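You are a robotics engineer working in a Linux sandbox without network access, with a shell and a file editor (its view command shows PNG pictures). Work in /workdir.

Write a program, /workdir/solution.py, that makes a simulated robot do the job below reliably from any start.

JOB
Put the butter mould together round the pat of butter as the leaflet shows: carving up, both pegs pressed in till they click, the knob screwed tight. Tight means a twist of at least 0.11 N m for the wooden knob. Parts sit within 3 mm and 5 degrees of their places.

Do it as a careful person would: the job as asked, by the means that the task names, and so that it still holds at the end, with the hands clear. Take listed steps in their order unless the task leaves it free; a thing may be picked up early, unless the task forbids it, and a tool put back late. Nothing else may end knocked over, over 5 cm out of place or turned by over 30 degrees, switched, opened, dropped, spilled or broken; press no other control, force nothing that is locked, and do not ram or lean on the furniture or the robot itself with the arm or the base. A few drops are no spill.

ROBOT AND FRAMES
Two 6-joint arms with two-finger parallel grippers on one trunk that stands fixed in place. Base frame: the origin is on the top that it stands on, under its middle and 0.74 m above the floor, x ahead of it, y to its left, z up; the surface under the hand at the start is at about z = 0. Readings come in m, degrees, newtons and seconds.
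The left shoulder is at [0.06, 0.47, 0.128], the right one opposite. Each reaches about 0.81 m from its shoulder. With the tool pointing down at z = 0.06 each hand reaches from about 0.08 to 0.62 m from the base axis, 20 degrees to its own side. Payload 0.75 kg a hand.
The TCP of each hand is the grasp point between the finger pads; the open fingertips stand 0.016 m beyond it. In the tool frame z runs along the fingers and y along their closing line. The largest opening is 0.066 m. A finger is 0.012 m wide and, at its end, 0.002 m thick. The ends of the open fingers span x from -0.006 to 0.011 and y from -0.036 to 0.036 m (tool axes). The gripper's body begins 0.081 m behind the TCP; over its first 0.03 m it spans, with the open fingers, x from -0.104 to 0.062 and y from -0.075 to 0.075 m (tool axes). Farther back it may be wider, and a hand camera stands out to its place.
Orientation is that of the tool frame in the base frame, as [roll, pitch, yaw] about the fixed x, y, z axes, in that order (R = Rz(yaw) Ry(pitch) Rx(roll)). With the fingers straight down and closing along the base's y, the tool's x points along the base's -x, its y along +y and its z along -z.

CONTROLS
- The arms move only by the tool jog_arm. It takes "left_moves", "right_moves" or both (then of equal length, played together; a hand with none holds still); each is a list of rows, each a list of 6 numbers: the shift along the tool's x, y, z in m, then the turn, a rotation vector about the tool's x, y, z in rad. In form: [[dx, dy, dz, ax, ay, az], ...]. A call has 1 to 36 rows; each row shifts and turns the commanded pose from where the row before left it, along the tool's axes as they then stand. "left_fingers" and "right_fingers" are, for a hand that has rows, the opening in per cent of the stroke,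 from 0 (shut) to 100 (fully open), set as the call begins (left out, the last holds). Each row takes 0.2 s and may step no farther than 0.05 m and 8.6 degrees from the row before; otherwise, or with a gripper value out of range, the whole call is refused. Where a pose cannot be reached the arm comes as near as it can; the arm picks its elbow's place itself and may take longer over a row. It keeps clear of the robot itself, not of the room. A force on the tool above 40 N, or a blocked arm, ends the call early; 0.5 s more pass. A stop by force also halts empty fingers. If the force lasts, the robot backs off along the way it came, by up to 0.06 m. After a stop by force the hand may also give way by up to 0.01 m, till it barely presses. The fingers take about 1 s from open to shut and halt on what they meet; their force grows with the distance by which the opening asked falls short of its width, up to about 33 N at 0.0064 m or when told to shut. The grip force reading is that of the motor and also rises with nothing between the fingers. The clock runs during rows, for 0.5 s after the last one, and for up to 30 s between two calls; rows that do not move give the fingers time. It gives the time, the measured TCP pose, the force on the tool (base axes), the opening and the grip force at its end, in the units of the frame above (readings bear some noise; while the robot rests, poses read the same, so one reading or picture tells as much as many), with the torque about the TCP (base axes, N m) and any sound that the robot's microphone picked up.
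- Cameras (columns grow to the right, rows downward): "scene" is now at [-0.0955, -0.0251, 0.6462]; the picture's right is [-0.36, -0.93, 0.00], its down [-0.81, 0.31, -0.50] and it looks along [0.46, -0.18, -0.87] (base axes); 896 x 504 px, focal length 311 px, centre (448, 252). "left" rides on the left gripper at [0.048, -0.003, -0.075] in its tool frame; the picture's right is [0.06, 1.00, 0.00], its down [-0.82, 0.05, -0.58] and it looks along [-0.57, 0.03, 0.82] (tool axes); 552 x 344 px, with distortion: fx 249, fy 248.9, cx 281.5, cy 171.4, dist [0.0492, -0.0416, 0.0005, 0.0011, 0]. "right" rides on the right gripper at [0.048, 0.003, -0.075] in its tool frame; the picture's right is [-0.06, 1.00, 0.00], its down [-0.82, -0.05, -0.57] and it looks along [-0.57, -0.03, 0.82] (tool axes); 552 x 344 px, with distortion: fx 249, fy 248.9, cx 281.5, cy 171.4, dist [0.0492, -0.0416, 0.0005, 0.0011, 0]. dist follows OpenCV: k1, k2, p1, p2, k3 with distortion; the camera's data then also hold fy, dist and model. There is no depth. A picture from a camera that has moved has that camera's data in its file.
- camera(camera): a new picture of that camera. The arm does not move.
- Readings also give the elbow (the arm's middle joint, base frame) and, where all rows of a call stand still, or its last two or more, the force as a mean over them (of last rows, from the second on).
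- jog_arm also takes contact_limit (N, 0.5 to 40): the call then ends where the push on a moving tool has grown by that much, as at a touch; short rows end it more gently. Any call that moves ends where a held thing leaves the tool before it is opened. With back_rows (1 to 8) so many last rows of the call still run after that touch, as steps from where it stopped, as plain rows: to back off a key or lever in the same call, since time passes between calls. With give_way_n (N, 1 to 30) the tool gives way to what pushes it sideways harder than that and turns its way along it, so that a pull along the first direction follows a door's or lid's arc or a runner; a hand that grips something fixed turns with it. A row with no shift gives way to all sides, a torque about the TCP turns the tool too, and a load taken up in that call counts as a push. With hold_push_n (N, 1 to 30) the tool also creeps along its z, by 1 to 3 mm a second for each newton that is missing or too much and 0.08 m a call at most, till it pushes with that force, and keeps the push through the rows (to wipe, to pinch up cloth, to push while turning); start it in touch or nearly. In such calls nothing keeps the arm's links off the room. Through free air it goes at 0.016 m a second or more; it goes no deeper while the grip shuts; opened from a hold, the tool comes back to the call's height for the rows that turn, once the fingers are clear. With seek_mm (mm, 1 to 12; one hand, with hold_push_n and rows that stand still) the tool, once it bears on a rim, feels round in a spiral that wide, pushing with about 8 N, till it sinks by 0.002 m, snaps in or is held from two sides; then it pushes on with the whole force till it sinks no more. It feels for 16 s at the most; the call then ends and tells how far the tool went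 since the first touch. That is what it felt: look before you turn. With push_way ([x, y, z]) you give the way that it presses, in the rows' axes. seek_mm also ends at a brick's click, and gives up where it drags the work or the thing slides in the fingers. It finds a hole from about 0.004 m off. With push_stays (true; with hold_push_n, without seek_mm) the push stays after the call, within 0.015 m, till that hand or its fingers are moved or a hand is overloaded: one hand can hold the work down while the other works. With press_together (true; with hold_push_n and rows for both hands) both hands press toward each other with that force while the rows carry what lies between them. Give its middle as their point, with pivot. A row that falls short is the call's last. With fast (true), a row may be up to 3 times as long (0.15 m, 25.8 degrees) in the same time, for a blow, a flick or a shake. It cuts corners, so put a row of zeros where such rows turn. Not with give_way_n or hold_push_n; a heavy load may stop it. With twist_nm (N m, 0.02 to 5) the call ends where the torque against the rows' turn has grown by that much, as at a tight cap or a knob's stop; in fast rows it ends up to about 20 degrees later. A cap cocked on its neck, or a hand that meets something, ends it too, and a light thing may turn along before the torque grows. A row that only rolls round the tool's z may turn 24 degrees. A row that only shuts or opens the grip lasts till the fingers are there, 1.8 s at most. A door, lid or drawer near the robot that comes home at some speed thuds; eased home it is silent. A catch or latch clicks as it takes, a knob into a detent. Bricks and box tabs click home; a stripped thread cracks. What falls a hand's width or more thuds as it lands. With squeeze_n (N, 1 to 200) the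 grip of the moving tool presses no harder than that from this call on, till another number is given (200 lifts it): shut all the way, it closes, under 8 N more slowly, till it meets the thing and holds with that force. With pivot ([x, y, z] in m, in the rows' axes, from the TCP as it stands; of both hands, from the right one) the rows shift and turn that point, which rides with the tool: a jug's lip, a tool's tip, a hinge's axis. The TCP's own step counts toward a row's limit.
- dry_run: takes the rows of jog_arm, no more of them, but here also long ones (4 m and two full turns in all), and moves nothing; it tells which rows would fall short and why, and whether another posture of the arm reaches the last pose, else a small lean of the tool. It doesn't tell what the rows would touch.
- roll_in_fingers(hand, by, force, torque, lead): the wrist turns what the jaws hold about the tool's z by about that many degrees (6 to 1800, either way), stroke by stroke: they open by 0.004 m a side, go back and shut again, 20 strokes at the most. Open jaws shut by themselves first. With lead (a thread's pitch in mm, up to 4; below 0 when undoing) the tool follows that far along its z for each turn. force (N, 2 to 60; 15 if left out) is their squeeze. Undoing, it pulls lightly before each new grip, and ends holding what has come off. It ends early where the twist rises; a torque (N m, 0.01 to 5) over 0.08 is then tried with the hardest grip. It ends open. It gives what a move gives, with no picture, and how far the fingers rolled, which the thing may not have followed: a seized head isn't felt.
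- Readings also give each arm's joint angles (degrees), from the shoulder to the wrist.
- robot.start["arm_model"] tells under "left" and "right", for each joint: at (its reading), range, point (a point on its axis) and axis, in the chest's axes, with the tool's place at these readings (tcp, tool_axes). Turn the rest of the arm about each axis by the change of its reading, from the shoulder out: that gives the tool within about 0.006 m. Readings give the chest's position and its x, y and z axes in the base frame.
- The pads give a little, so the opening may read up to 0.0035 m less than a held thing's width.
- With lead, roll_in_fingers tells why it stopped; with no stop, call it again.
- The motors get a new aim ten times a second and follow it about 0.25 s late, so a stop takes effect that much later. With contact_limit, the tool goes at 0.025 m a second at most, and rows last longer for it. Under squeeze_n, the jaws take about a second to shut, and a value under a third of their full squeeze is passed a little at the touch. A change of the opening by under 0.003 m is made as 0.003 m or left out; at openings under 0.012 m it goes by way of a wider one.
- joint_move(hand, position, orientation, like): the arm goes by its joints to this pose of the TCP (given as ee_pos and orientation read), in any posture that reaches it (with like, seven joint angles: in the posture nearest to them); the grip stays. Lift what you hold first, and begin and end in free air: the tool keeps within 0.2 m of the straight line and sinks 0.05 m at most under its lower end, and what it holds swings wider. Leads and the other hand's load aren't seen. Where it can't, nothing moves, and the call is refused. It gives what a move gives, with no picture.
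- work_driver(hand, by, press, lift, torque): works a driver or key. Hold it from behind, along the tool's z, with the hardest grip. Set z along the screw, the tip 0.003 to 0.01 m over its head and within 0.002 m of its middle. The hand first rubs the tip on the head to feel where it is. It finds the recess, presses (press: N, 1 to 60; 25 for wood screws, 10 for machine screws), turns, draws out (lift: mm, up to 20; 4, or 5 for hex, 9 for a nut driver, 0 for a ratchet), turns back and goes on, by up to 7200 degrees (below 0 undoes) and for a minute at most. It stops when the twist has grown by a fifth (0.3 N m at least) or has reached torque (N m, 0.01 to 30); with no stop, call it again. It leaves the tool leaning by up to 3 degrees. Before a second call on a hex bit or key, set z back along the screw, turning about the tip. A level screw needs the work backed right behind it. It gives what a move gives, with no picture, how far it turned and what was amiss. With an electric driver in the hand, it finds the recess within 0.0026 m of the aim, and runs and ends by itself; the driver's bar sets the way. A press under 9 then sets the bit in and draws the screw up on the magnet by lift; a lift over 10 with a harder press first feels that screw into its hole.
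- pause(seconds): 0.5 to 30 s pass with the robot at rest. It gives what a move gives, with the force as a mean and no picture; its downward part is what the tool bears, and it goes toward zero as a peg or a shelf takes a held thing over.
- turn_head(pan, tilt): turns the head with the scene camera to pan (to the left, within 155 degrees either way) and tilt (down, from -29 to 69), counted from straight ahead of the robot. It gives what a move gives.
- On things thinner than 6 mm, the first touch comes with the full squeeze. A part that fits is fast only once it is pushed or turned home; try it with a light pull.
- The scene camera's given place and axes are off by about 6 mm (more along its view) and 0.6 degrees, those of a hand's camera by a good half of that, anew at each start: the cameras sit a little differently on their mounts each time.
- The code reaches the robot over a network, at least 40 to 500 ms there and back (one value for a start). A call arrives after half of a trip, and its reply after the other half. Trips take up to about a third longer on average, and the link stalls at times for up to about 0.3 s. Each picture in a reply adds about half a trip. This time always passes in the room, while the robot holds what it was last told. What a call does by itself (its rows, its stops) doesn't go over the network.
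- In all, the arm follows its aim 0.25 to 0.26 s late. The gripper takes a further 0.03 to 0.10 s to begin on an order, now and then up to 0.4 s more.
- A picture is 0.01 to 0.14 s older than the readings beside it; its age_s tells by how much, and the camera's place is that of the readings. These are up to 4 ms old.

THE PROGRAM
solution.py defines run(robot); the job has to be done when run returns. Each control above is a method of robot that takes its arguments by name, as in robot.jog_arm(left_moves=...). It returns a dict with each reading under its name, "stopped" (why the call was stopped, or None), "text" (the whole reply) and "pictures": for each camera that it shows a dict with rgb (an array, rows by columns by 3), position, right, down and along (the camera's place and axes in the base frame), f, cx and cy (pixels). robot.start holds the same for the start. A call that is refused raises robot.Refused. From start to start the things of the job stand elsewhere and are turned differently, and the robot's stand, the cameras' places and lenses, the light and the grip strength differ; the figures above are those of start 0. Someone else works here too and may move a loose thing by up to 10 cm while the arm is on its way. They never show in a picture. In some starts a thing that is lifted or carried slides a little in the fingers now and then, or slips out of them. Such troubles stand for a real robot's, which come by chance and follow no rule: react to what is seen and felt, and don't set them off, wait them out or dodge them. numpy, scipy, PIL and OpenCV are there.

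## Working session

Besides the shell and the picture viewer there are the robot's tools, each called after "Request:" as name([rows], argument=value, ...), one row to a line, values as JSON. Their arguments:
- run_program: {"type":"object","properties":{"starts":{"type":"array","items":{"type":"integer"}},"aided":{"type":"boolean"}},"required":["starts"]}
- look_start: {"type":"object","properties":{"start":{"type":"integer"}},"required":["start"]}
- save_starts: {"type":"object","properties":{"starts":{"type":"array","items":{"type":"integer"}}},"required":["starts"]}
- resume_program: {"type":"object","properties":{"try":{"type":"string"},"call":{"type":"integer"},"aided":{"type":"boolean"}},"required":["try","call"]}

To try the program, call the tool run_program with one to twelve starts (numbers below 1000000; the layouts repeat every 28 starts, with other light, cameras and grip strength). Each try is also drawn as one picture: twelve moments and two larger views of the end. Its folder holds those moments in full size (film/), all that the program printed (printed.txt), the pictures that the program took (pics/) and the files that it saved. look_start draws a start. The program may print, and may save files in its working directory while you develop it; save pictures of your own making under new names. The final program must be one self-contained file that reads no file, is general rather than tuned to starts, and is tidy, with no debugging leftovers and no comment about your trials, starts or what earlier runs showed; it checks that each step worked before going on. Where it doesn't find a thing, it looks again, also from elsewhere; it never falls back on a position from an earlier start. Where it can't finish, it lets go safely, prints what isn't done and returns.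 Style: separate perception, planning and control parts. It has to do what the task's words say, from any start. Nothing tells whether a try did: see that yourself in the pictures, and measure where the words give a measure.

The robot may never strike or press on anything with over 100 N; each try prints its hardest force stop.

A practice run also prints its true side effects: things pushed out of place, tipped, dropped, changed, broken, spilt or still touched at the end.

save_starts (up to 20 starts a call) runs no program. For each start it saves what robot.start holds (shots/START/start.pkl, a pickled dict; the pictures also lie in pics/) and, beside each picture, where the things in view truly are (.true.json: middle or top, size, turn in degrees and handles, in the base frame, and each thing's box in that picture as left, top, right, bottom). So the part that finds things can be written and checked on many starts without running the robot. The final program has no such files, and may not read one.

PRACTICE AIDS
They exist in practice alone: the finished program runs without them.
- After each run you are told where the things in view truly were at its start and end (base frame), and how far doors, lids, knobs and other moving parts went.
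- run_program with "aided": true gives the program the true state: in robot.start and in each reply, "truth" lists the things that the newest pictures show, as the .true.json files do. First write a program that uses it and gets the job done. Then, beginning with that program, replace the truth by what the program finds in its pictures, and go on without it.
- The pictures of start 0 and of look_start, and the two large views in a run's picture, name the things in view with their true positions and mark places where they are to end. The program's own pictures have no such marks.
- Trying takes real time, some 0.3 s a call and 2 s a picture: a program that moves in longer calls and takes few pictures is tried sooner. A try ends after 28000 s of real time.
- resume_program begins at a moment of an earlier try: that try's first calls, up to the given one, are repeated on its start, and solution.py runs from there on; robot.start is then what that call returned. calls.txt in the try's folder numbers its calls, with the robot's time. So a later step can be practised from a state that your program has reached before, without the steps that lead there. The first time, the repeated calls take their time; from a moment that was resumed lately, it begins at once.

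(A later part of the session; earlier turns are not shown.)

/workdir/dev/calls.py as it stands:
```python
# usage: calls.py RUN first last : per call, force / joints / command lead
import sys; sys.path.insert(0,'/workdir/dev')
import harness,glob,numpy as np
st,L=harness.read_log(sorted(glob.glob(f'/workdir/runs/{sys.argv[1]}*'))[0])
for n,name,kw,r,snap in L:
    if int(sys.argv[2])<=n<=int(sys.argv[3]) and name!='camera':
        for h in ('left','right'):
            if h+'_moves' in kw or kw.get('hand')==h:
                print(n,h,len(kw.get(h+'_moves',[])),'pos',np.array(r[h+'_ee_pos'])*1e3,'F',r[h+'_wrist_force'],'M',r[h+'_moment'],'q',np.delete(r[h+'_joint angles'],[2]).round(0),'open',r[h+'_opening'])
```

Request:
run_program(starts=[49,52,68,51,55,61,59,67,56,47,58,44])

```text
start 49: the program ran to its end; ended at 1102 s after 575 calls; force stops 0; side effects: none; picture: runs/051_start49/film.png
truly, at the start (base frame, m): butter mould base middle [0.265, -0.01, 0.022], turned -90.0 degrees; carved print block middle [0.1, 0.004, 0.006], turned 99.0 degrees; butter pat middle [0.301, 0.176, 0.034], turned -107.0 degrees; grooved side board middle [0.373, -0.245, 0.052], turned -90.0 degrees; grooved side board middle [0.437, -0.245, 0.052], turned -90.0 degrees; end board middle [0.245, -0.171, 0.043], turned -90.0 degrees; end board middle [0.245, -0.219, 0.043], turned -90.0 degrees; clamp yoke middle [0.25, -0.344, 0.029], turned -44.0 degrees; clamp yoke middle [0.174, -0.382, 0.023], turned -169.0 degrees; press plate middle [0.434, 0.121, 0.022], turned 119.0 degrees; locking peg middle [0.415, 0.018, 0.06], turned -90.0 degrees; locking peg middle [0.415, -0.038, 0.06], turned -90.0 degrees; wooden knob middle [0.339, 0.366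, 0.028], turned -52.0 degrees; work board middle [0.33, -0.01, 0.024], turned -90.0 degrees; butter mould leaflet middle [0.595, 0.26, 0.133], turned -90.0 degrees
truly, at the end (base frame, m): butter mould base middle [0.267, -0.008, 0.022], turned -90.0 degrees; butter pat middle [0.265, -0.008, 0.06], turned -90.0 degrees; grooved side board middle [0.231, -0.009, 0.058], turned -89.0 degrees; grooved side board middle [0.302, -0.008, 0.058], turned 91.0 degrees; end board middle [0.266, 0.046, 0.063], turned -90.0 degrees; end board middle [0.267, -0.062, 0.063], turned -90.0 degrees; clamp yoke middle [0.267, -0.082, 0.083], turned -89.0 degrees; clamp yoke middle [0.265, 0.064, 0.083], turned -89.0 degrees; press plate middle [0.362, 0.059, 0.041], turned 75.0 degrees; locking peg middle [0.265, 0.065, 0.068], turned -100.0 degrees; locking peg middle [0.267, -0.082, 0.068], turned -98.0 degrees; wooden knob middle [0.339, 0.366, 0.028], turned -52.0 degrees; butter mould leaflet middle [0.595, 0.26, 0.133], turned -90.0 degrees
Mishap: the block is not where it was.
Mishap: the left arm was stopped: stopped in row 11 (left hand): the held thing left the tool; the commanded pose is now the measured one.
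Mishap: the hands cannot bring the plate to its place.
Mishap: the hands cannot bring the plate to its place.
Mishap: the hands cannot bring the plate to its place.
EXC Trouble('too many mishaps') ['persist:2242']
[last call 575 real 1028]

start 52: the program ran to its end; ended at 231 s after 109 calls; force stops 0; side effects: none; picture: runs/051_start52/film.png
truly, at the start (base frame, m): butter mould base middle [0.315, 0.09, 0.022], turned -90.0 degrees; carved print block middle [0.217, 0.341, 0.016], turned -107.0 degrees; butter pat middle [0.528, 0.037, 0.032], turned 80.0 degrees; grooved side board middle [0.423, -0.145, 0.052], turned -90.0 degrees; grooved side board middle [0.487, -0.145, 0.052], turned -90.0 degrees; end board middle [0.295, -0.071, 0.043], turned -90.0 degrees; end board middle [0.295, -0.119, 0.043], turned -90.0 degrees; clamp yoke middle [0.191, 0.006, 0.017], turned 172.0 degrees; clamp yoke middle [0.28, -0.351, 0.008], turned 94.0 degrees; press plate middle [0.48, 0.29, 0.022], turned -90.0 degrees; locking peg middle [0.465, 0.118, 0.06], turned -90.0 degrees; locking peg middle [0.465, 0.062, 0.06], turned -90.0 degrees; wooden knob middle [0.358, 0.481, 0.028], turned 157.0 degrees; work board middle [0.38, 0.09, 0.024], turned -90.0 degrees; butter mould leaflet middle [0.645, 0.36, 0.133], turned -90.0 degrees
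truly, at the end (base frame, m): butter mould base middle [0.315, 0.09, 0.022], turned -90.0 degrees; carved print block middle [0.315, 0.091, 0.034], turned -90.0 degrees; butter pat middle [0.528, 0.037, 0.032], turned 80.0 degrees; grooved side board middle [0.423, -0.145, 0.052], turned -90.0 degrees; grooved side board middle [0.487, -0.145, 0.052], turned -90.0 degrees; end board middle [0.295, -0.071, 0.043], turned -90.0 degrees; end board middle [0.295, -0.119, 0.043], turned -90.0 degrees; clamp yoke middle [0.191, 0.006, 0.017], turned 172.0 degrees; clamp yoke middle [0.28, -0.351, 0.008], turned 94.0 degrees; press plate middle [0.48, 0.29, 0.022], turned -90.0 degrees; locking peg middle [0.465, 0.118, 0.06], turned -90.0 degrees; locking peg middle [0.465, 0.062, 0.06], turned -90.0 degrees; wooden knob middle [0.358, 0.481, 0.028], turned 157.0 degrees; butter mould leaflet middle [0.645, 0.36, 0.133], turned -90.0 degrees
Mishap: the butter cannot be gripped as planned.
Mishap: the hands cannot bring the butter to its place.
Mishap: the hands cannot bring the butter to its place.
Mishap: the hands cannot bring the butter to its place.
EXC Trouble('too many mishaps') ['persist:2242']
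[last call 109 real 282]

start 68: the program ran to its end; ended at 1649 s after 765 calls; force stops 0; side effects: none; picture: runs/051_start68/film.png
truly, at the start (base frame, m): butter mould base middle [0.257, 0.079, 0.022], turned -73.0 degrees; carved print block middle [0.224, 0.434, 0.018], turned -88.0 degrees; butter pat middle [0.33, 0.29, 0.034], turned -90.0 degrees; grooved side board middle [0.373, -0.145, 0.052], turned -90.0 degrees; grooved side board middle [0.437, -0.145, 0.052], turned -90.0 degrees; end board middle [0.245, -0.071, 0.043], turned -90.0 degrees; end board middle [0.245, -0.119, 0.043], turned -90.0 degrees; clamp yoke middle [0.144, -0.188, 0.023], turned 59.0 degrees; clamp yoke middle [0.164, -0.293, 0.023], turned -21.0 degrees; press plate middle [0.433, 0.214, 0.022], turned 73.0 degrees; locking peg middle [0.415, 0.118, 0.06], turned -90.0 degrees; locking peg middle [0.415, 0.062, 0.06], turned -90.0 degrees; wooden knob middle [0.409, 0.429, 0.028], turned 48.0 degrees; work board middle [0.33, 0.09, 0.024], turned -90.0 degrees; butter mould leaflet middle [0.599, 0.349, 0.133], turned -91.0 degrees
truly, at the end (base frame, m): butter mould base middle [0.259, 0.078, 0.022], turned -73.0 degrees; grooved side board middle [0.224, 0.068, 0.058], turned -73.0 degrees; grooved side board middle [0.294, 0.089, 0.058], turned 107.0 degrees; end board middle [0.243, 0.13, 0.063], turned 107.0 degrees; end board middle [0.275, 0.026, 0.063], turned -73.0 degrees; clamp yoke middle [0.238, 0.148, 0.083], turned 107.0 degrees; clamp yoke middle [0.28, 0.009, 0.083], turned -73.0 degrees; press plate middle [0.259, 0.079, 0.09], turned 105.0 degrees; locking peg middle [0.237, 0.148, 0.068], turned -142.0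 degrees; locking peg middle [0.281, 0.009, 0.068], turned -102.0 degrees; wooden knob middle [0.259, 0.079, 0.11], turned -46.0 degrees; butter mould leaflet middle [0.599, 0.349, 0.133], turned -91.0 degrees
Mishap: the side is not where it was.
ALL DONE
[last call 765 real 1445]

start 51: the program ran to its end; ended at 594 s after 425 calls; force stops 0; side effects: mould print is still touched; picture: runs/051_start51/film.png
truly, at the start (base frame, m): butter mould base middle [0.306, -0.104, 0.022], turned 169.0 degrees; carved print block middle [0.254, 0.173, 0.018], turned -46.0 degrees; butter pat middle [0.38, 0.14, 0.034], turned -90.0 degrees; grooved side board middle [0.423, -0.295, 0.052], turned -90.0 degrees; grooved side board middle [0.487, -0.295, 0.052], turned -90.0 degrees; end board middle [0.295, -0.221, 0.043], turned -90.0 degrees; end board middle [0.295, -0.269, 0.043], turned -90.0 degrees; clamp yoke middle [0.224, -0.368, 0.023], turned -72.0 degrees; clamp yoke middle [0.279, -0.477, 0.023], turned 163.0 degrees; press plate middle [0.484, 0.09, 0.022], turned -101.0 degrees; locking peg middle [0.465, -0.032, 0.06], turned -90.0 degrees; locking peg middle [0.465, -0.088, 0.06], turned -90.0 degrees; wooden knob middle [0.318, 0.347, 0.028], turned 161.0 degrees; work board middle [0.38, -0.06, 0.024], turned -90.0 degrees; butter mould leaflet middle [0.645, 0.21, 0.133], turned -90.0 degrees
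truly, at the end (base frame, m): butter mould base middle [0.302, -0.087, 0.022], turned 168.0 degrees; carved print block middle [0.304, -0.087, 0.046], turned 168.0 degrees; butter pat middle [0.38, 0.14, 0.034], turned -90.0 degrees; grooved side board middle [0.423, -0.295, 0.052], turned -90.0 degrees; grooved side board middle [0.487, -0.295, 0.052], turned -90.0 degrees; end board middle [0.295, -0.221, 0.043], turned -90.0 degrees; end board middle [0.295, -0.269, 0.043], turned -90.0 degrees; clamp yoke middle [0.224, -0.368, 0.023], turned -72.0 degrees; clamp yoke middle [0.279, -0.477, 0.023], turned 163.0 degrees; press plate middle [0.484, 0.09, 0.022], turned -101.0 degrees; locking peg middle [0.465, -0.032, 0.06], turned -90.0 degrees; locking peg middle [0.465, -0.088, 0.06], turned -90.0 degrees; wooden knob middle [0.318, 0.347, 0.028], turned 161.0 degrees; work board middle [0.38, -0.06, 0.024], turned -90.0 degrees
Mishap: the block finds no way in.
Mishap: the block finds no way in.
Mishap: the block finds no way in.
Mishap: the block finds no way in.
EXC Trouble('too many mishaps') ['persist:2242']
[last call 425 real 694]

start 55: the program ran to its end; ended at 1383 s after 694 calls; force stops 0; side effects: none; picture: runs/051_start55/film.png
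truly, at the start (base frame, m): butter mould base middle [0.315, -0.01, 0.022], turned -90.0 degrees; carved print block middle [0.197, 0.017, 0.013], turned 97.0 degrees; butter pat middle [0.38, 0.19, 0.034], turned -90.0 degrees; grooved side board middle [0.423, -0.245, 0.052], turned -90.0 degrees; grooved side board middle [0.487, -0.245, 0.052], turned -90.0 degrees; end board middle [0.295, -0.171, 0.043], turned -90.0 degrees; end board middle [0.295, -0.219, 0.043], turned -90.0 degrees; clamp yoke middle [0.209, -0.204, 0.017], turned -177.0 degrees; clamp yoke middle [0.221, -0.348, 0.023], turned 11.0 degrees; press plate middle [0.493, 0.165, 0.022], turned 75.0 degrees; locking peg middle [0.465, 0.018, 0.06], turned -90.0 degrees; locking peg middle [0.465, -0.038, 0.06], turned -90.0 degrees; wooden knob middle [0.401, 0.337, 0.028], turned -45.0 degrees; work board middle [0.38, -0.01, 0.024], turned -90.0 degrees; butter mould leaflet middle [0.645, 0.26, 0.133], turned -90.0 degrees
truly, at the end (base frame, m): butter mould base middle [0.313, -0.013, 0.022], turned -90.0 degrees; grooved side board middle [0.277, -0.013, 0.058], turned -91.0 degrees; grooved side board middle [0.349, -0.013, 0.058], turned 89.0 degrees; end board middle [0.314, 0.041, 0.063], turned -91.0 degrees; end board middle [0.313, -0.067, 0.063], turned -91.0 degrees; clamp yoke middle [0.312, -0.086, 0.083], turned 89.0 degrees; clamp yoke middle [0.314, 0.06, 0.083], turned 89.0 degrees; press plate middle [0.313, -0.013, 0.09], turned 88.0 degrees; locking peg middle [0.314, 0.06, 0.068], turned -102.0 degrees; locking peg middle [0.313, -0.086, 0.068], turned -74.0 degrees; wooden knob middle [0.313, -0.013, 0.11], turned -137.0 degrees; butter mould leaflet middle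 [0.645, 0.26, 0.133], turned -90.0 degrees
ALL DONE
[last call 694 real 1238]

start 61: the program ran to its end; ended at 1121 s after 619 calls; force stops 0; side effects: none; picture: runs/051_start61/film.png
truly, at the start (base frame, m): butter mould base middle [0.315, -0.01, 0.022], turned -90.0 degrees; carved print block middle [0.217, 0.21, 0.017], turned -18.0 degrees; butter pat middle [0.397, 0.163, 0.034], turned 74.0 degrees; grooved side board middle [0.423, -0.245, 0.052], turned -90.0 degrees; grooved side board middle [0.487, -0.245, 0.052], turned -90.0 degrees; end board middle [0.295, -0.171, 0.043], turned -90.0 degrees; end board middle [0.295, -0.219, 0.043], turned -90.0 degrees; clamp yoke middle [0.3, -0.29, 0.029], turned -90.0 degrees; clamp yoke middle [0.185, -0.152, 0.017], turned 15.0 degrees; press plate middle [0.48, 0.19, 0.022], turned -90.0 degrees; locking peg middle [0.465, 0.018, 0.06], turned -90.0 degrees; locking peg middle [0.465, -0.038, 0.06], turned -90.0 degrees; wooden knob middle [0.428, 0.356, 0.028], turned 117.0 degrees; work board middle [0.38, -0.01, 0.024], turned -90.0 degrees; butter mould leaflet middle [0.645, 0.259, 0.133], turned -90.0 degrees
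truly, at the end (base frame, m): butter mould base middle [0.314, -0.008, 0.022], turned -90.0 degrees; grooved side board middle [0.278, -0.008, 0.058], turned -90.0 degrees; grooved side board middle [0.35, -0.008, 0.058], turned 90.0 degrees; end board middle [0.313, 0.045, 0.063], turned 90.0 degrees; end board middle [0.313, -0.062, 0.063], turned -90.0 degrees; clamp yoke middle [0.314, -0.081, 0.083], turned -90.0 degrees; clamp yoke middle [0.314, 0.065, 0.083], turned 90.0 degrees; press plate middle [0.314, -0.008, 0.09], turned -90.0 degrees; locking peg middle [0.313, 0.065, 0.068], turned -81.0 degrees; locking peg middle [0.314, -0.082, 0.068], turned -99.0 degrees; wooden knob middle [0.509, 0.356, 0.028], turned 96.0 degrees; butter mould leaflet middle [0.645, 0.259, 0.133], turned -90.0 degrees
Mishap: the knob is not where it was.
Mishap: the knob is nowhere to be seen.
Mishap: the knob is nowhere to be seen.
Mishap: the knob is nowhere to be seen.
EXC Trouble('too many mishaps') ['persist:2242']
[last call 619 real 1024]

start 59: the program ran to its end; ended at 1488 s after 796 calls; force stops 0; side effects: none; picture: runs/051_start59/film.png
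truly, at the start (base frame, m): butter mould base middle [0.31, 0.021, 0.022], turned -90.0 degrees; carved print block middle [0.179, 0.133, 0.013], turned 8.0 degrees; butter pat middle [0.376, 0.221, 0.034], turned -90.0 degrees; grooved side board middle [0.417, -0.214, 0.052], turned -90.0 degrees; grooved side board middle [0.481, -0.214, 0.052], turned -90.0 degrees; end board middle [0.289, -0.14, 0.043], turned -90.0 degrees; end board middle [0.289, -0.188, 0.043], turned -90.0 degrees; clamp yoke middle [0.236, -0.385, 0.017], turned -121.0 degrees; clamp yoke middle [0.195, -0.191, 0.017], turned 164.0 degrees; press plate middle [0.48, 0.107, 0.022], turned -4.0 degrees; locking peg middle [0.46, 0.049, 0.06], turned -90.0 degrees; locking peg middle [0.46, -0.007, 0.06], turned -90.0 degrees; wooden knob middle [0.44, 0.308, 0.028], turned 132.0 degrees; work board middle [0.375, 0.021, 0.024], turned -90.0 degrees; butter mould leaflet middle [0.654, 0.274, 0.133], turned -90.0 degrees
truly, at the end (base frame, m): butter mould base middle [0.309, 0.022, 0.022], turned -90.0 degrees; butter pat middle [0.308, 0.022, 0.06], turned -91.0 degrees; grooved side board middle [0.273, 0.023, 0.058], turned -91.0 degrees; grooved side board middle [0.345, 0.021, 0.058], turned 89.0 degrees; end board middle [0.31, 0.076, 0.063], turned 89.0 degrees; end board middle [0.308, -0.032, 0.063], turned -91.0 degrees; clamp yoke middle [0.311, 0.095, 0.083], turned 89.0 degrees; clamp yoke middle [0.308, -0.051, 0.083], turned 89.0 degrees; press plate middle [0.309, 0.022, 0.09], turned 87.0 degrees; locking peg middle [0.31, 0.095, 0.068], turned -102.0 degrees; locking peg middle [0.308, -0.051, 0.068], turned -80.0 degrees; wooden knob middle [0.309, 0.022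, 0.11], turned 40.0 degrees; butter mould leaflet middle [0.654, 0.274, 0.133], turned -90.0 degrees
ALL DONE
[last call 796 real 1371]

start 67: the program ran to its end; ended at 1535 s after 725 calls; force stops 0; side effects: none; picture: runs/051_start67/film.png
truly, at the start (base frame, m): butter mould base middle [0.255, -0.072, 0.022], turned -89.0 degrees; carved print block middle [0.15, 0.222, 0.015], turned 74.0 degrees; butter pat middle [0.318, 0.128, 0.034], turned -89.0 degrees; grooved side board middle [0.366, -0.306, 0.052], turned -89.0 degrees; grooved side board middle [0.43, -0.306, 0.052], turned -89.0 degrees; end board middle [0.237, -0.234, 0.043], turned -89.0 degrees; end board middle [0.238, -0.282, 0.043], turned -89.0 degrees; clamp yoke middle [0.211, -0.391, 0.029], turned 71.0 degrees; clamp yoke middle [0.134, -0.302, 0.008], turned -159.0 degrees; press plate middle [0.419, 0.107, 0.022], turned 117.0 degrees; locking peg middle [0.405, -0.043, 0.06], turned -89.0 degrees; locking peg middle [0.406, -0.099, 0.06], turned -89.0 degrees; wooden knob middle [0.335, 0.28, 0.028], turned 160.0 degrees; work board middle [0.32, -0.072, 0.024], turned -89.0 degrees; butter mould leaflet middle [0.595, 0.21, 0.133], turned -90.0 degrees
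truly, at the end (base frame, m): butter mould base middle [0.254, -0.066, 0.022], turned -89.0 degrees; grooved side board middle [0.217, -0.067, 0.058], turned -90.0 degrees; grooved side board middle [0.29, -0.066, 0.058], turned 90.0 degrees; end board middle [0.253, -0.012, 0.063], turned -89.0 degrees; end board middle [0.253, -0.121, 0.063], turned -89.0 degrees; clamp yoke middle [0.254, -0.139, 0.083], turned 91.0 degrees; clamp yoke middle [0.253, 0.006, 0.083], turned 91.0 degrees; press plate middle [0.253, -0.067, 0.09], turned -91.0 degrees; locking peg middle [0.252, 0.007, 0.068], turned -78.0 degrees; locking peg middle [0.255, -0.139, 0.068], turned -119.0 degrees; wooden knob middle [0.253, -0.067, 0.11], turned 130.0 degrees; butter mould leaflet middle [0.595, 0.21, 0.133], turned -90.0 degrees
ALL DONE
[last call 725 real 1315]

start 56: the program ran to its end; ended at 1275 s after 739 calls; force stops 0; side effects: none; picture: runs/051_start56/film.png
truly, at the start (base frame, m): butter mould base middle [0.315, -0.06, 0.022], turned -90.0 degrees; carved print block middle [0.235, 0.264, 0.018], turned 169.0 degrees; butter pat middle [0.385, 0.116, 0.034], turned 1.0 degrees; grooved side board middle [0.423, -0.295, 0.052], turned -90.0 degrees; grooved side board middle [0.487, -0.295, 0.052], turned -90.0 degrees; end board middle [0.295, -0.221, 0.043], turned -90.0 degrees; end board middle [0.295, -0.269, 0.043], turned -90.0 degrees; clamp yoke middle [0.19, -0.256, 0.023], turned 128.0 degrees; clamp yoke middle [0.272, -0.431, 0.029], turned 172.0 degrees; press plate middle [0.48, 0.14, 0.022], turned -90.0 degrees; locking peg middle [0.465, -0.032, 0.06], turned -90.0 degrees; locking peg middle [0.465, -0.088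, 0.06], turned -90.0 degrees; wooden knob middle [0.401, 0.306, 0.028], turned -9.0 degrees; work board middle [0.38, -0.06, 0.024], turned -90.0 degrees; butter mould leaflet middle [0.645, 0.21, 0.133], turned -90.0 degrees
truly, at the end (base frame, m): butter mould base middle [0.31, -0.051, 0.022], turned -90.0 degrees; grooved side board middle [0.274, -0.051, 0.058], turned -90.0 degrees; grooved side board middle [0.346, -0.051, 0.058], turned 90.0 degrees; end board middle [0.31, 0.003, 0.063], turned -90.0 degrees; end board middle [0.309, -0.106, 0.063], turned -90.0 degrees; clamp yoke middle [0.309, -0.124, 0.083], turned 90.0 degrees; clamp yoke middle [0.31, 0.022, 0.083], turned 90.0 degrees; press plate middle [0.31, -0.052, 0.09], turned -91.0 degrees; locking peg middle [0.31, 0.022, 0.068], turned -80.0 degrees; locking peg middle [0.31, -0.124, 0.068], turned -118.0 degrees; wooden knob middle [0.31, -0.052, 0.11], turned -176.0 degrees
ALL DONE
[last call 739 real 1216]

start 47: the program ran to its end; ended at 1464 s after 727 calls; force stops 0; side effects: none; picture: runs/051_start47/film.png
truly, at the start (base frame, m): butter mould base middle [0.265, -0.06, 0.022], turned -90.0 degrees; carved print block middle [0.119, 0.071, 0.006], turned 3.0 degrees; butter pat middle [0.334, 0.159, 0.034], turned 180.0 degrees; grooved side board middle [0.373, -0.295, 0.052], turned -90.0 degrees; grooved side board middle [0.437, -0.295, 0.052], turned -90.0 degrees; end board middle [0.245, -0.221, 0.043], turned -90.0 degrees; end board middle [0.245, -0.269, 0.043], turned -90.0 degrees; clamp yoke middle [0.229, -0.434, 0.029], turned 102.0 degrees; clamp yoke middle [0.143, -0.323, 0.017], turned 153.0 degrees; press plate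 middle [0.403, 0.065, 0.022], turned 32.0 degrees; locking peg middle [0.415, -0.032, 0.06], turned -90.0 degrees; locking peg middle [0.415, -0.088, 0.06], turned -90.0 degrees; wooden knob middle [0.367, 0.314, 0.028], turned 160.0 degrees; work board middle [0.33, -0.06, 0.024], turned -90.0 degrees; butter mould leaflet middle [0.595, 0.21, 0.133], turned -90.0 degrees
truly, at the end (base frame, m): butter mould base middle [0.264, -0.063, 0.022], turned -90.0 degrees; grooved side board middle [0.228, -0.063, 0.058], turned -91.0 degrees; grooved side board middle [0.3, -0.064, 0.058], turned 89.0 degrees; end board middle [0.264, -0.009, 0.063], turned -91.0 degrees; end board middle [0.263, -0.118, 0.063], turned -91.0 degrees; clamp yoke middle [0.263, -0.137, 0.083], turned 90.0 degrees; clamp yoke middle [0.264, 0.009, 0.083], turned 89.0 degrees; press plate middle [0.263, -0.064, 0.09], turned 89.0 degrees; locking peg middle [0.264, 0.009, 0.068], turned -79.0 degrees; locking peg middle [0.263, -0.137, 0.068], turned -99.0 degrees; wooden knob middle [0.263, -0.064, 0.11], turned 39.0 degrees; butter mould leaflet middle [0.595, 0.21, 0.133], turned -90.0 degrees
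ALL DONE
[last call 727 real 1293]

start 58: the program ran to its end; ended at 1405 s after 679 calls; force stops 0; side effects: none; picture: runs/051_start58/film.png
truly, at the start (base frame, m): butter mould base middle [0.255, 0.034, 0.022], turned -90.0 degrees; carved print block middle [0.212, 0.266, 0.018], turned 29.0 degrees; butter pat middle [0.383, -0.053, 0.032], turned -15.0 degrees; grooved side board middle [0.363, -0.201, 0.052], turned -90.0 degrees; grooved side board middle [0.427, -0.201, 0.052], turned -90.0 degrees; end board middle [0.235, -0.127, 0.043], turned -90.0 degrees; end board middle [0.235, -0.175, 0.043], turned -90.0 degrees; clamp yoke middle [0.138, -0.03, 0.023], turned -137.0 degrees; clamp yoke middle [0.123, -0.195, 0.023], turned 53.0 degrees; press plate middle [0.336, 0.238, 0.024], turned 53.0 degrees; locking peg middle [0.405, 0.062, 0.06], turned -90.0 degrees; locking peg middle [0.405, 0.006, 0.06], turned -90.0 degrees; wooden knob middle [0.405, 0.362, 0.028], turned -38.0 degrees; work board middle [0.32, 0.034, 0.024], turned -90.0 degrees; butter mould leaflet middle [0.601, 0.306, 0.133], turned -90.0 degrees
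truly, at the end (base frame, m): butter mould base middle [0.256, 0.033, 0.022], turned -90.0 degrees; grooved side board middle [0.22, 0.034, 0.058], turned -91.0 degrees; grooved side board middle [0.292, 0.033, 0.058], turned 89.0 degrees; end board middle [0.256, 0.088, 0.063], turned 90.0 degrees; end board middle [0.256, -0.021, 0.063], turned -90.0 degrees; clamp yoke middle [0.257, 0.106, 0.083], turned -91.0 degrees; clamp yoke middle [0.255, -0.039, 0.083], turned -91.0 degrees; press plate middle [0.256, 0.034, 0.09], turned 88.0 degrees; locking peg middle [0.256, 0.106, 0.068], turned -80.0 degrees; locking peg middle [0.255, -0.04, 0.068], turned -100.0 degrees; wooden knob middle [0.256, 0.034, 0.11], turned -148.0 degrees; butter mould leaflet middle [0.601, 0.306, 0.133], turned -90.0 degrees
ALL DONE
[last call 679 real 1247]

start 44: the program ran to its end; ended at 1287 s after 737 calls; force stops 0; side effects: none; picture: runs/051_start44/film.png
truly, at the start (base frame, m): butter mould base middle [0.31, -0.045, 0.022], turned -91.0 degrees; carved print block middle [0.238, 0.222, 0.018], turned 101.0 degrees; butter pat middle [0.385, 0.132, 0.034], turned -78.0 degrees; grooved side board middle [0.416, -0.281, 0.052], turned -91.0 degrees; grooved side board middle [0.48, -0.281, 0.052], turned -91.0 degrees; end board middle [0.289, -0.205, 0.043], turned -91.0 degrees; end board middle [0.288, -0.253, 0.043], turned -91.0 degrees; clamp yoke middle [0.202, -0.313, 0.023], turned 92.0 degrees; clamp yoke middle [0.194, -0.136, 0.023], turned 142.0 degrees; press plate middle [0.477, 0.154, 0.022], turned -91.0 degrees; locking peg middle [0.461, -0.018, 0.06], turned -91.0 degrees; locking peg middle [0.46, -0.074, 0.06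], turned -91.0 degrees; wooden knob middle [0.443, 0.323, 0.028], turned -24.0 degrees; work board middle [0.375, -0.045, 0.024], turned -91.0 degrees; butter mould leaflet middle [0.645, 0.21, 0.133], turned -90.0 degrees
truly, at the end (base frame, m): butter mould base middle [0.31, -0.045, 0.022], turned -90.0 degrees; butter pat middle [0.31, -0.046, 0.06], turned -90.0 degrees; grooved side board middle [0.273, -0.044, 0.058], turned -90.0 degrees; grooved side board middle [0.346, -0.045, 0.058], turned 90.0 degrees; end board middle [0.31, 0.01, 0.063], turned -90.0 degrees; end board middle [0.309, -0.099, 0.063], turned -90.0 degrees; clamp yoke middle [0.31, 0.028, 0.083], turned -90.0 degrees; clamp yoke middle [0.309, -0.118, 0.083], turned 90.0 degrees; press plate middle [0.31, -0.044, 0.09], turned 89.0 degrees; locking peg middle [0.31, 0.028, 0.068], turned -79.0 degrees; locking peg middle [0.309, -0.118, 0.068], turned -77.0 degrees; wooden knob middle [0.31, -0.044, 0.115], turned 85.0 degrees; work board middle [0.375, -0.045, 0.024], turned -91.0 degrees; butter mould leaflet middle [0.645, 0.21, 0.133], turned -90.0 degrees
Mishap: the end does not sit in its place.
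Mishap: the knob is not where it was.
Mishap: the knob is not where it was.
Mishap: the knob is not where it was.
Mishap: the knob is not where it was.
EXC Trouble('too many mishaps') ['persist:2242']
[last call 737 real 1212]
```

```bash
cd /workdir && awk '$1>=48 && $1<=135' runs/051_start51/dbg.txt | grep -v "anchored\|grip \|base \[\|confirm\|fuse" | cut -c1-160 | head -75; python dev/calls.py 051_start51 70 84 | cut -c1-170
```

```text
49 ROUTE block 4.9 left -0.94 False
52 spot block 0.95 188 [-1.14 -1.23 -2.04 -0.07  0.29  0.48]
55 spot block 0.96 131 [-0.49  0.31 -0.42 -0.21 -0.19  0.04]
56 settle [ 1.45 -1.11  0.26 -0.08 -0.17  0.11]
57 settle [ 0.44  0.17 -0.42 -0.09 -0.16  0.1 ]
58 spot block 0.93 131 [-0.07 -0.3   0.23 -0.13  0.13 -0.09]
59 settle [-0.97  0.57  0.62 -0.13 -0.16  0.09]
60 settle [-0.75 -0.03  1.63 -0.05 -0.09  0.  ]
61 settle [ 0.81  0.3   1.51 -0.19 -0.08  0.03]
62 shut 57.6 miss [ 0.35  0.78 -1.51 -0.07 -0.19 -0.03]
64 held 0.91 112 [ 0.27 -0.54 -0.06  0.2  -0.14  0.21]
66 watch 36 1.29
70 fits 0.81/151 0.88/111 0.79/309 0.78/183
70 stands [ 0.53 -1.99 24.32 -3.92 -3.17 -0.11]
73 fits 0.76/153 0.89/111 0.89/260 0.69/190
73 stands [ 1.17 -2.05 14.23 -4.02 -2.55 -0.17]
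74 settle [ 0.36  1.47 -3.69  0.3   0.02 -0.08]
75 settle [ 0.17  1.06 -3.41  0.11  0.03  0.05]
76 settle [ 0.19 -0.52  3.32 -0.08  0.07  0.03]
77 settle [ 0.96 -1.4   2.01 -0.2  -0.12  0.12]
78 settle [ 0.76 -0.93  1.41 -0.29 -0.11  0.17]
79 settle [-0.24 -1.12  0.38 -0.16  0.1  -0.2 ]
82 fits 0.75/204 0.89/111 0.88/262 0.59/193
82 stands [-0.99  1.47  5.35 -3.51 -2.37  0.12]
82 sunk 2.47 of 3.85
85 fits 0.64/204 0.89/111 0.82/221 0.65/201
85 stands [ 0.26 -0.5   2.71 -0.19 -0.4  -0.12]
85 sunk 0.84 of 4.0
89 fits 0.72/174 0.88/111 0.86/276 0.65/190
89 stands [ 1.87 -3.05 10.8  -3.6  -2.25 -0.05]
90 settle [ 0.38  0.94 -0.9   0.08  0.04 -0.06]
91 settle [ 0.04  0.64 -5.11  0.09  0.05 -0.15]
92 settle [ 0.54  0.45 -2.02 -0.11  0.05  0.3 ]
93 settle [ 0.16 -0.77 -0.06 -0.22 -0.11 -0.14]
96 fits 0.67/214 0.89/111 0.86/267 0.60/129
96 stands [ 0.14 -1.19 -4.24 -2.32  5.73  0.77]
96 sunk 4.38 of 3.85
99 fits 0.70/209 0.89/111 0.84/259 0.70/187
99 stands [-0.77 -0.71  5.02 -1.42 -5.68 -1.61]
99 sunk -6.68 of 4.0
103 fits 0.75/173 0.87/111 0.91/267 0.69/187
103 stands [ 1.62 -0.94 11.3  -3.7  -2.48 -0.28]
104 settle [-0.57 -0.41 -0.71 -0.22  0.06 -0.03]
105 settle [-0.7   0.3  -0.79 -0.02  0.15 -0.11]
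108 fits 0.74/201 0.88/111 0.86/266 0.61/187
108 stands [-1.04  0.77  5.2  -3.34 -2.24  0.11]
108 sunk 2.42 of 3.85
111 fits 0.70/204 0.87/111 0.80/258 0.69/195
111 stands [ 0.04 -0.68  2.78 -0.08 -0.12  0.12]
111 sunk 1.07 of 4.0
115 fits 0.73/174 0.86/111 0.84/268 0.68/187
115 stands [ 1.35 -1.04 11.07 -3.88 -2.24  0.21]
116 settle [ 0.08 -0.35 -0.69 -0.12  0.01 -0.09]
117 settle [-0.44  0.32 -1.28 -0.12  0.03 -0.27]
118 settle [ 0.27  0.34  0.99 -0.06 -0.11  0.2 ]
119 settle [-0.24  0.37  1.15 -0.02  0.2   0.21]
122 fits 0.67/204 0.88/111 0.88/271 0.62/186
122 stands [-0.99  1.39  5.03 -3.36 -1.85  0.03]
122 sunk 2.27 of 3.85
125 fits 0.70/209 0.88/111 0.82/237 0.52/207
125 stands [ 0.51 -1.64  5.13 -0.44 -0.18  0.23]
125 sunk -1.52 of 4.0
129 fits 0.76/182 0.87/111 0.93/268 0.73/189
129 stands [ 3.   -3.67 11.56 -3.91 -2.24  0.  ]
130 settle [ 0.64 -0.41  2.66 -0.22 -0.1   0.28]
131 settle [-0.57  1.39 -1.79  0.29  0.16 -0.14]
132 settle [ 1.03  0.47 -0.3  -0.14 -0.21  0.19]
133 settle [-0.96  0.53  0.38 -0.21 -0.08 -0.13]
71 left 6 pos [ 281.3 -107.5   64.5] F [-2.3, 10.8, -2.2] M [-0.21, 0.01, -0.08] q [  74.   48.   49.  -16.   67. -111.] open 0.0576
74 left 3 pos [ 281.6 -108.9   65. ] F [-3.1, 13.7, -2.0] M [-0.22, -0.18, -0.06] q [  74.   48.   49.  -16.   67. -111.] open 0.0576
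75 left 3 pos [ 281.8 -108.5   64.7] F [-2.1, 4.8, -1.0] M [0.2, -0.02, 0.02] q [  74.   48.   49.  -16.   67. -111.] open 0.0576
76 left 3 pos [ 281.8 -106.9   57.9] F [1.5, -4.5, -1.3] M [-0.02, -0.05, -0.02] q [  74.   48.   50.  -16.   66. -111.] open 0.0576
77 left 3 pos [ 281.  -106.    54.2] F [-3.1, 8.2, -2.3] M [-0.24, 0.01, -0.04] q [  74.   48.   50.  -16.   66. -111.] open 0.0576
78 left 3 pos [ 281.2 -106.5   54.8] F [2.9, -7.9, 0.3] M [0.23, -0.02, 0.06] q [  74.   48.   50.  -16.   66. -111.] open 0.0576
79 left 3 pos [ 282.2 -106.3   55.8] F [-2.8, 9.5, -4.0] M [-0.21, -0.14, -0.06] q [  74.   48.   50.  -17.   66. -110.] open 0.0576
80 left 10 pos [ 279.  -102.1   55.6] F [2.0, -3.1, 0.3] M [0.12, 0.13, 0.02] q [  74.   47.   52.  -17.   66. -111.] open 0.0576
83 left 7 pos [ 280.  -104.8   53.5] F [4.2, -16.8, 7.3] M [0.48, 0.06, 0.13] q [  74.   52.   43.  -15.   73. -114.] open 0.0576
```

```bash
cd /workdir && awk '$1>=680' runs/051_start44/dbg.txt | grep -v "anchored\|grip \|base \[\|fuse" | cut -c1-160 | head -40; grep -B12 -A25 "MISHAP the end" runs/051_start44/dbg.txt | grep -v "anchored\|grip \|base \[\|fuse\|confirm" | cut -c1-160;  awk '$1>=580' runs/051_start61/dbg.txt | grep -v "anchored\|grip \|base \[\|fuse" | cut -c1-160 | head -20
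```

```text
680 fits 0.79/199 0.54/52 0.74/653 0.69/80
680 stands [ 0.73  1.88 20.9  -0.41  1.06 -0.31]
683 fits 0.71/273 0.68/58 0.74/626 0.00/0
683 stands [ -0.36  -0.35  12.99   0.34  -1.34 139.88]
684 settle [ 0.78  0.02 -1.07  0.03  0.   -0.01]
685 settle [-0.71  0.91  3.21  0.53 -0.29 -0.11]
686 settle [ 0.27 -0.87  1.94  0.12  0.05  0.  ]
689 lifted [   1.27    0.08   12.42    0.38   -0.13 -140.24]
691 risen 0.3 0.55
700 spot knob 0.5 74 [ 0.19 -0.37 -1.36  0.06 -0.24 -0.03]
703 spot knob 0.49 88 [-0.2   0.37  0.18 -0.47 -0.09 -0.09]
703 MISHAP the knob is not where it was
709 spot knob 0.5 74 [-0.24 -0.08  0.15 -0.14  0.03 -0.03]
712 spot knob 0.51 89 [-0.13  0.41  0.05 -0.13 -0.47  0.01]
713 settle [-0.19  0.93  0.06  0.14 -0.1  -0.05]
714 spot knob 0.5 80 [ 0.   -0.01  0.93 -0.19  0.04 -0.05]
714 MISHAP the knob is not where it was
720 spot knob 0.54 75 [ 0.45 -0.28 -0.96 -0.5  -0.68 -0.21]
723 spot knob 0.52 90 [-0.21  0.36  0.65 -0.36  0.28 -0.01]
724 settle [ 0.27  0.01 -0.19  0.05 -0.2  -0.17]
725 spot knob 0.47 80 [-0.09 -0.11  1.17  0.26  0.74 -0.02]
725 MISHAP the knob is not where it was
731 spot knob 0.55 74 [-0.36 -0.6   0.37  0.52  0.38  0.16]
734 spot knob 0.5 90 [ 0.19  0.75 -0.18 -0.41  0.17 -0.06]
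735 settle [-0.    1.15 -1.04  0.02 -0.06 -0.18]
736 settle [-0.22 -0.05  0.06  0.02 -0.06 -0.18]
737 spot knob 0.46 80 [ 0.18 -0.34  0.79  0.37 -0.07  0.1 ]
737 MISHAP the knob is not where it was
Traceback (most recent call last):
  File "/workdir/dev/harness.py", line 57, in run
    try: exp.main(job)
         ~~~~~~~~^^^^^
  File "/workdir/dev/exp.py", line 11, in main
    job.persist(job.seat,job.STEPS[job.done]); job.done+=1; save(job,f's{job.done}')
    ~~~~~~~~~~~^^^^^^^^^^^^^^^^^^^^^^^^^^^^^^
  File "/workdir/dev/built.py", line 2242, in persist
    raise Trouble("too many mishaps")
built.Trouble: too many mishaps
737 [ck last call 737 t=1287 real 1212 robot 736 cpu 198]
319 stands [ 0.58  0.24 49.05  0.21 -0.15  0.59]
319 sunk 12.81 of 14.0
325 fits 0.52/365 0.98/101 0.40/848 0.82/116
325 SEATED end [ 0.4  -3.9   8.13 -1.34 -0.62  0.74] [0.84 3.96 8.99]
329 fits 0.43/351 0.80/112 0.46/804 0.79/121
329 SEATED end [-0.87 -3.37  9.44 -1.69 -0.15  0.39] [ 1.1   3.41 10.47]
329 MISHAP the end does not sit in its place
339 ROUTE end 0.77 left -1.00 False
342 spot end 0.98 103 [ 1.49  1.32 -1.17  0.06  0.29  0.5 ]
345 spot end 0.99 109 [-0.02 -0.09 -0.63  0.   -0.07 -0.19]
346 settle [ 0.16  0.35  0.06 -0.11 -0.03  0.12]
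347 spot end 0.97 108 [ 0.46 -0.01 -0.71  0.08 -1.14  0.02]
348 settle [ 0.05  0.64  1.24  0.19 -0.16  0.16]
349 settle [-0.26 -0.26  0.93 -0.2  -0.05  0.05]
350 shut 6.8 miss [-0.25  0.22 -0.94 -0.05  0.2  -0.05]
352 held 0.93 67 [ 1.22  0.46  1.3  -0.22  1.58 -0.28]
354 watch 47 1.24
359 fits 0.68/749 0.77/69 0.78/619 0.92/145
359 stands [-16.24  -9.52  77.59   4.54 -17.45  -1.63]
586 confirm knob 0.78 [-0.36 -0.01 -0.01  0.01 -0.1  -0.  ]
586 ROUTE knob 1.71 left -1.00 False
589 spot knob 0.82 74 [-2.33 -3.18  1.32  0.49 -0.13  0.01]
592 spot knob 0.0 0 [0. 0. 0. 0. 0. 0.]
592 MISHAP the knob is not where it was
599 confirm knob -0.0 [ 0.06  0.11  0.    0.   -0.    0.  ]
599 find knob 0.53 0.06 [514.06 354.46  44.04  -0.08  -0.14  -0.01]
601 find knob 0.5 -0.0 [512.58 354.25  44.09  -0.07  -0.1   -0.  ]
603 find knob 0.57 0.05 [511.06 349.67  44.06   0.25   0.06   0.01]
603 MISHAP the knob is nowhere to be seen
607 find knob 0.53 0.03 [513.62 354.34  44.02  -0.2   -0.12  -0.02]
609 find knob 0.55 -0.01 [512.8  354.25  44.05   0.07  -0.08  -0.01]
611 find knob 0.56 0.01 [510.83 348.86  44.02   0.16  -0.06   0.01]
611 MISHAP the knob is nowhere to be seen
615 find knob 0.54 0.02 [513.89 354.13  44.12  -0.22  -0.14  -0.01]
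617 find knob 0.53 0.01 [512.45 353.93  44.08  -0.02  -0.09  -0.  ]
619 find knob 0.58 0.02 [509.72 348.62  44.08   0.32  -0.03   0.01]
619 MISHAP the knob is nowhere to be seen
Traceback (most recent call last):
  File "/workdir/dev/harness.py", line 57, in run
```

```bash
cd /workdir && ls && wc -l src/*.py && ls runs | tail -30
```

```text
dev
pics
runs
shots
solution.py
src
src_old
start0
   186 src/a_geometry.py
   244 src/b_models.py
   398 src/c_perception.py
   144 src/d_world.py
   166 src/e_observer.py
   486 src/f_planning.py
   175 src/g_arm.py
   466 src/h_job.py
  2265 total
049_start32
049_start39
049_start6
049_start7
049_start8
049_start9
050_start33
050_start35
050_start36
050_start37
050_start38
050_start40
050_start41
050_start43
050_start45
050_start48
050_start50
050_start54
051_start44
051_start47
051_start49
051_start51
051_start52
051_start55
051_start56
051_start58
051_start59
051_start61
051_start67
051_start68
```

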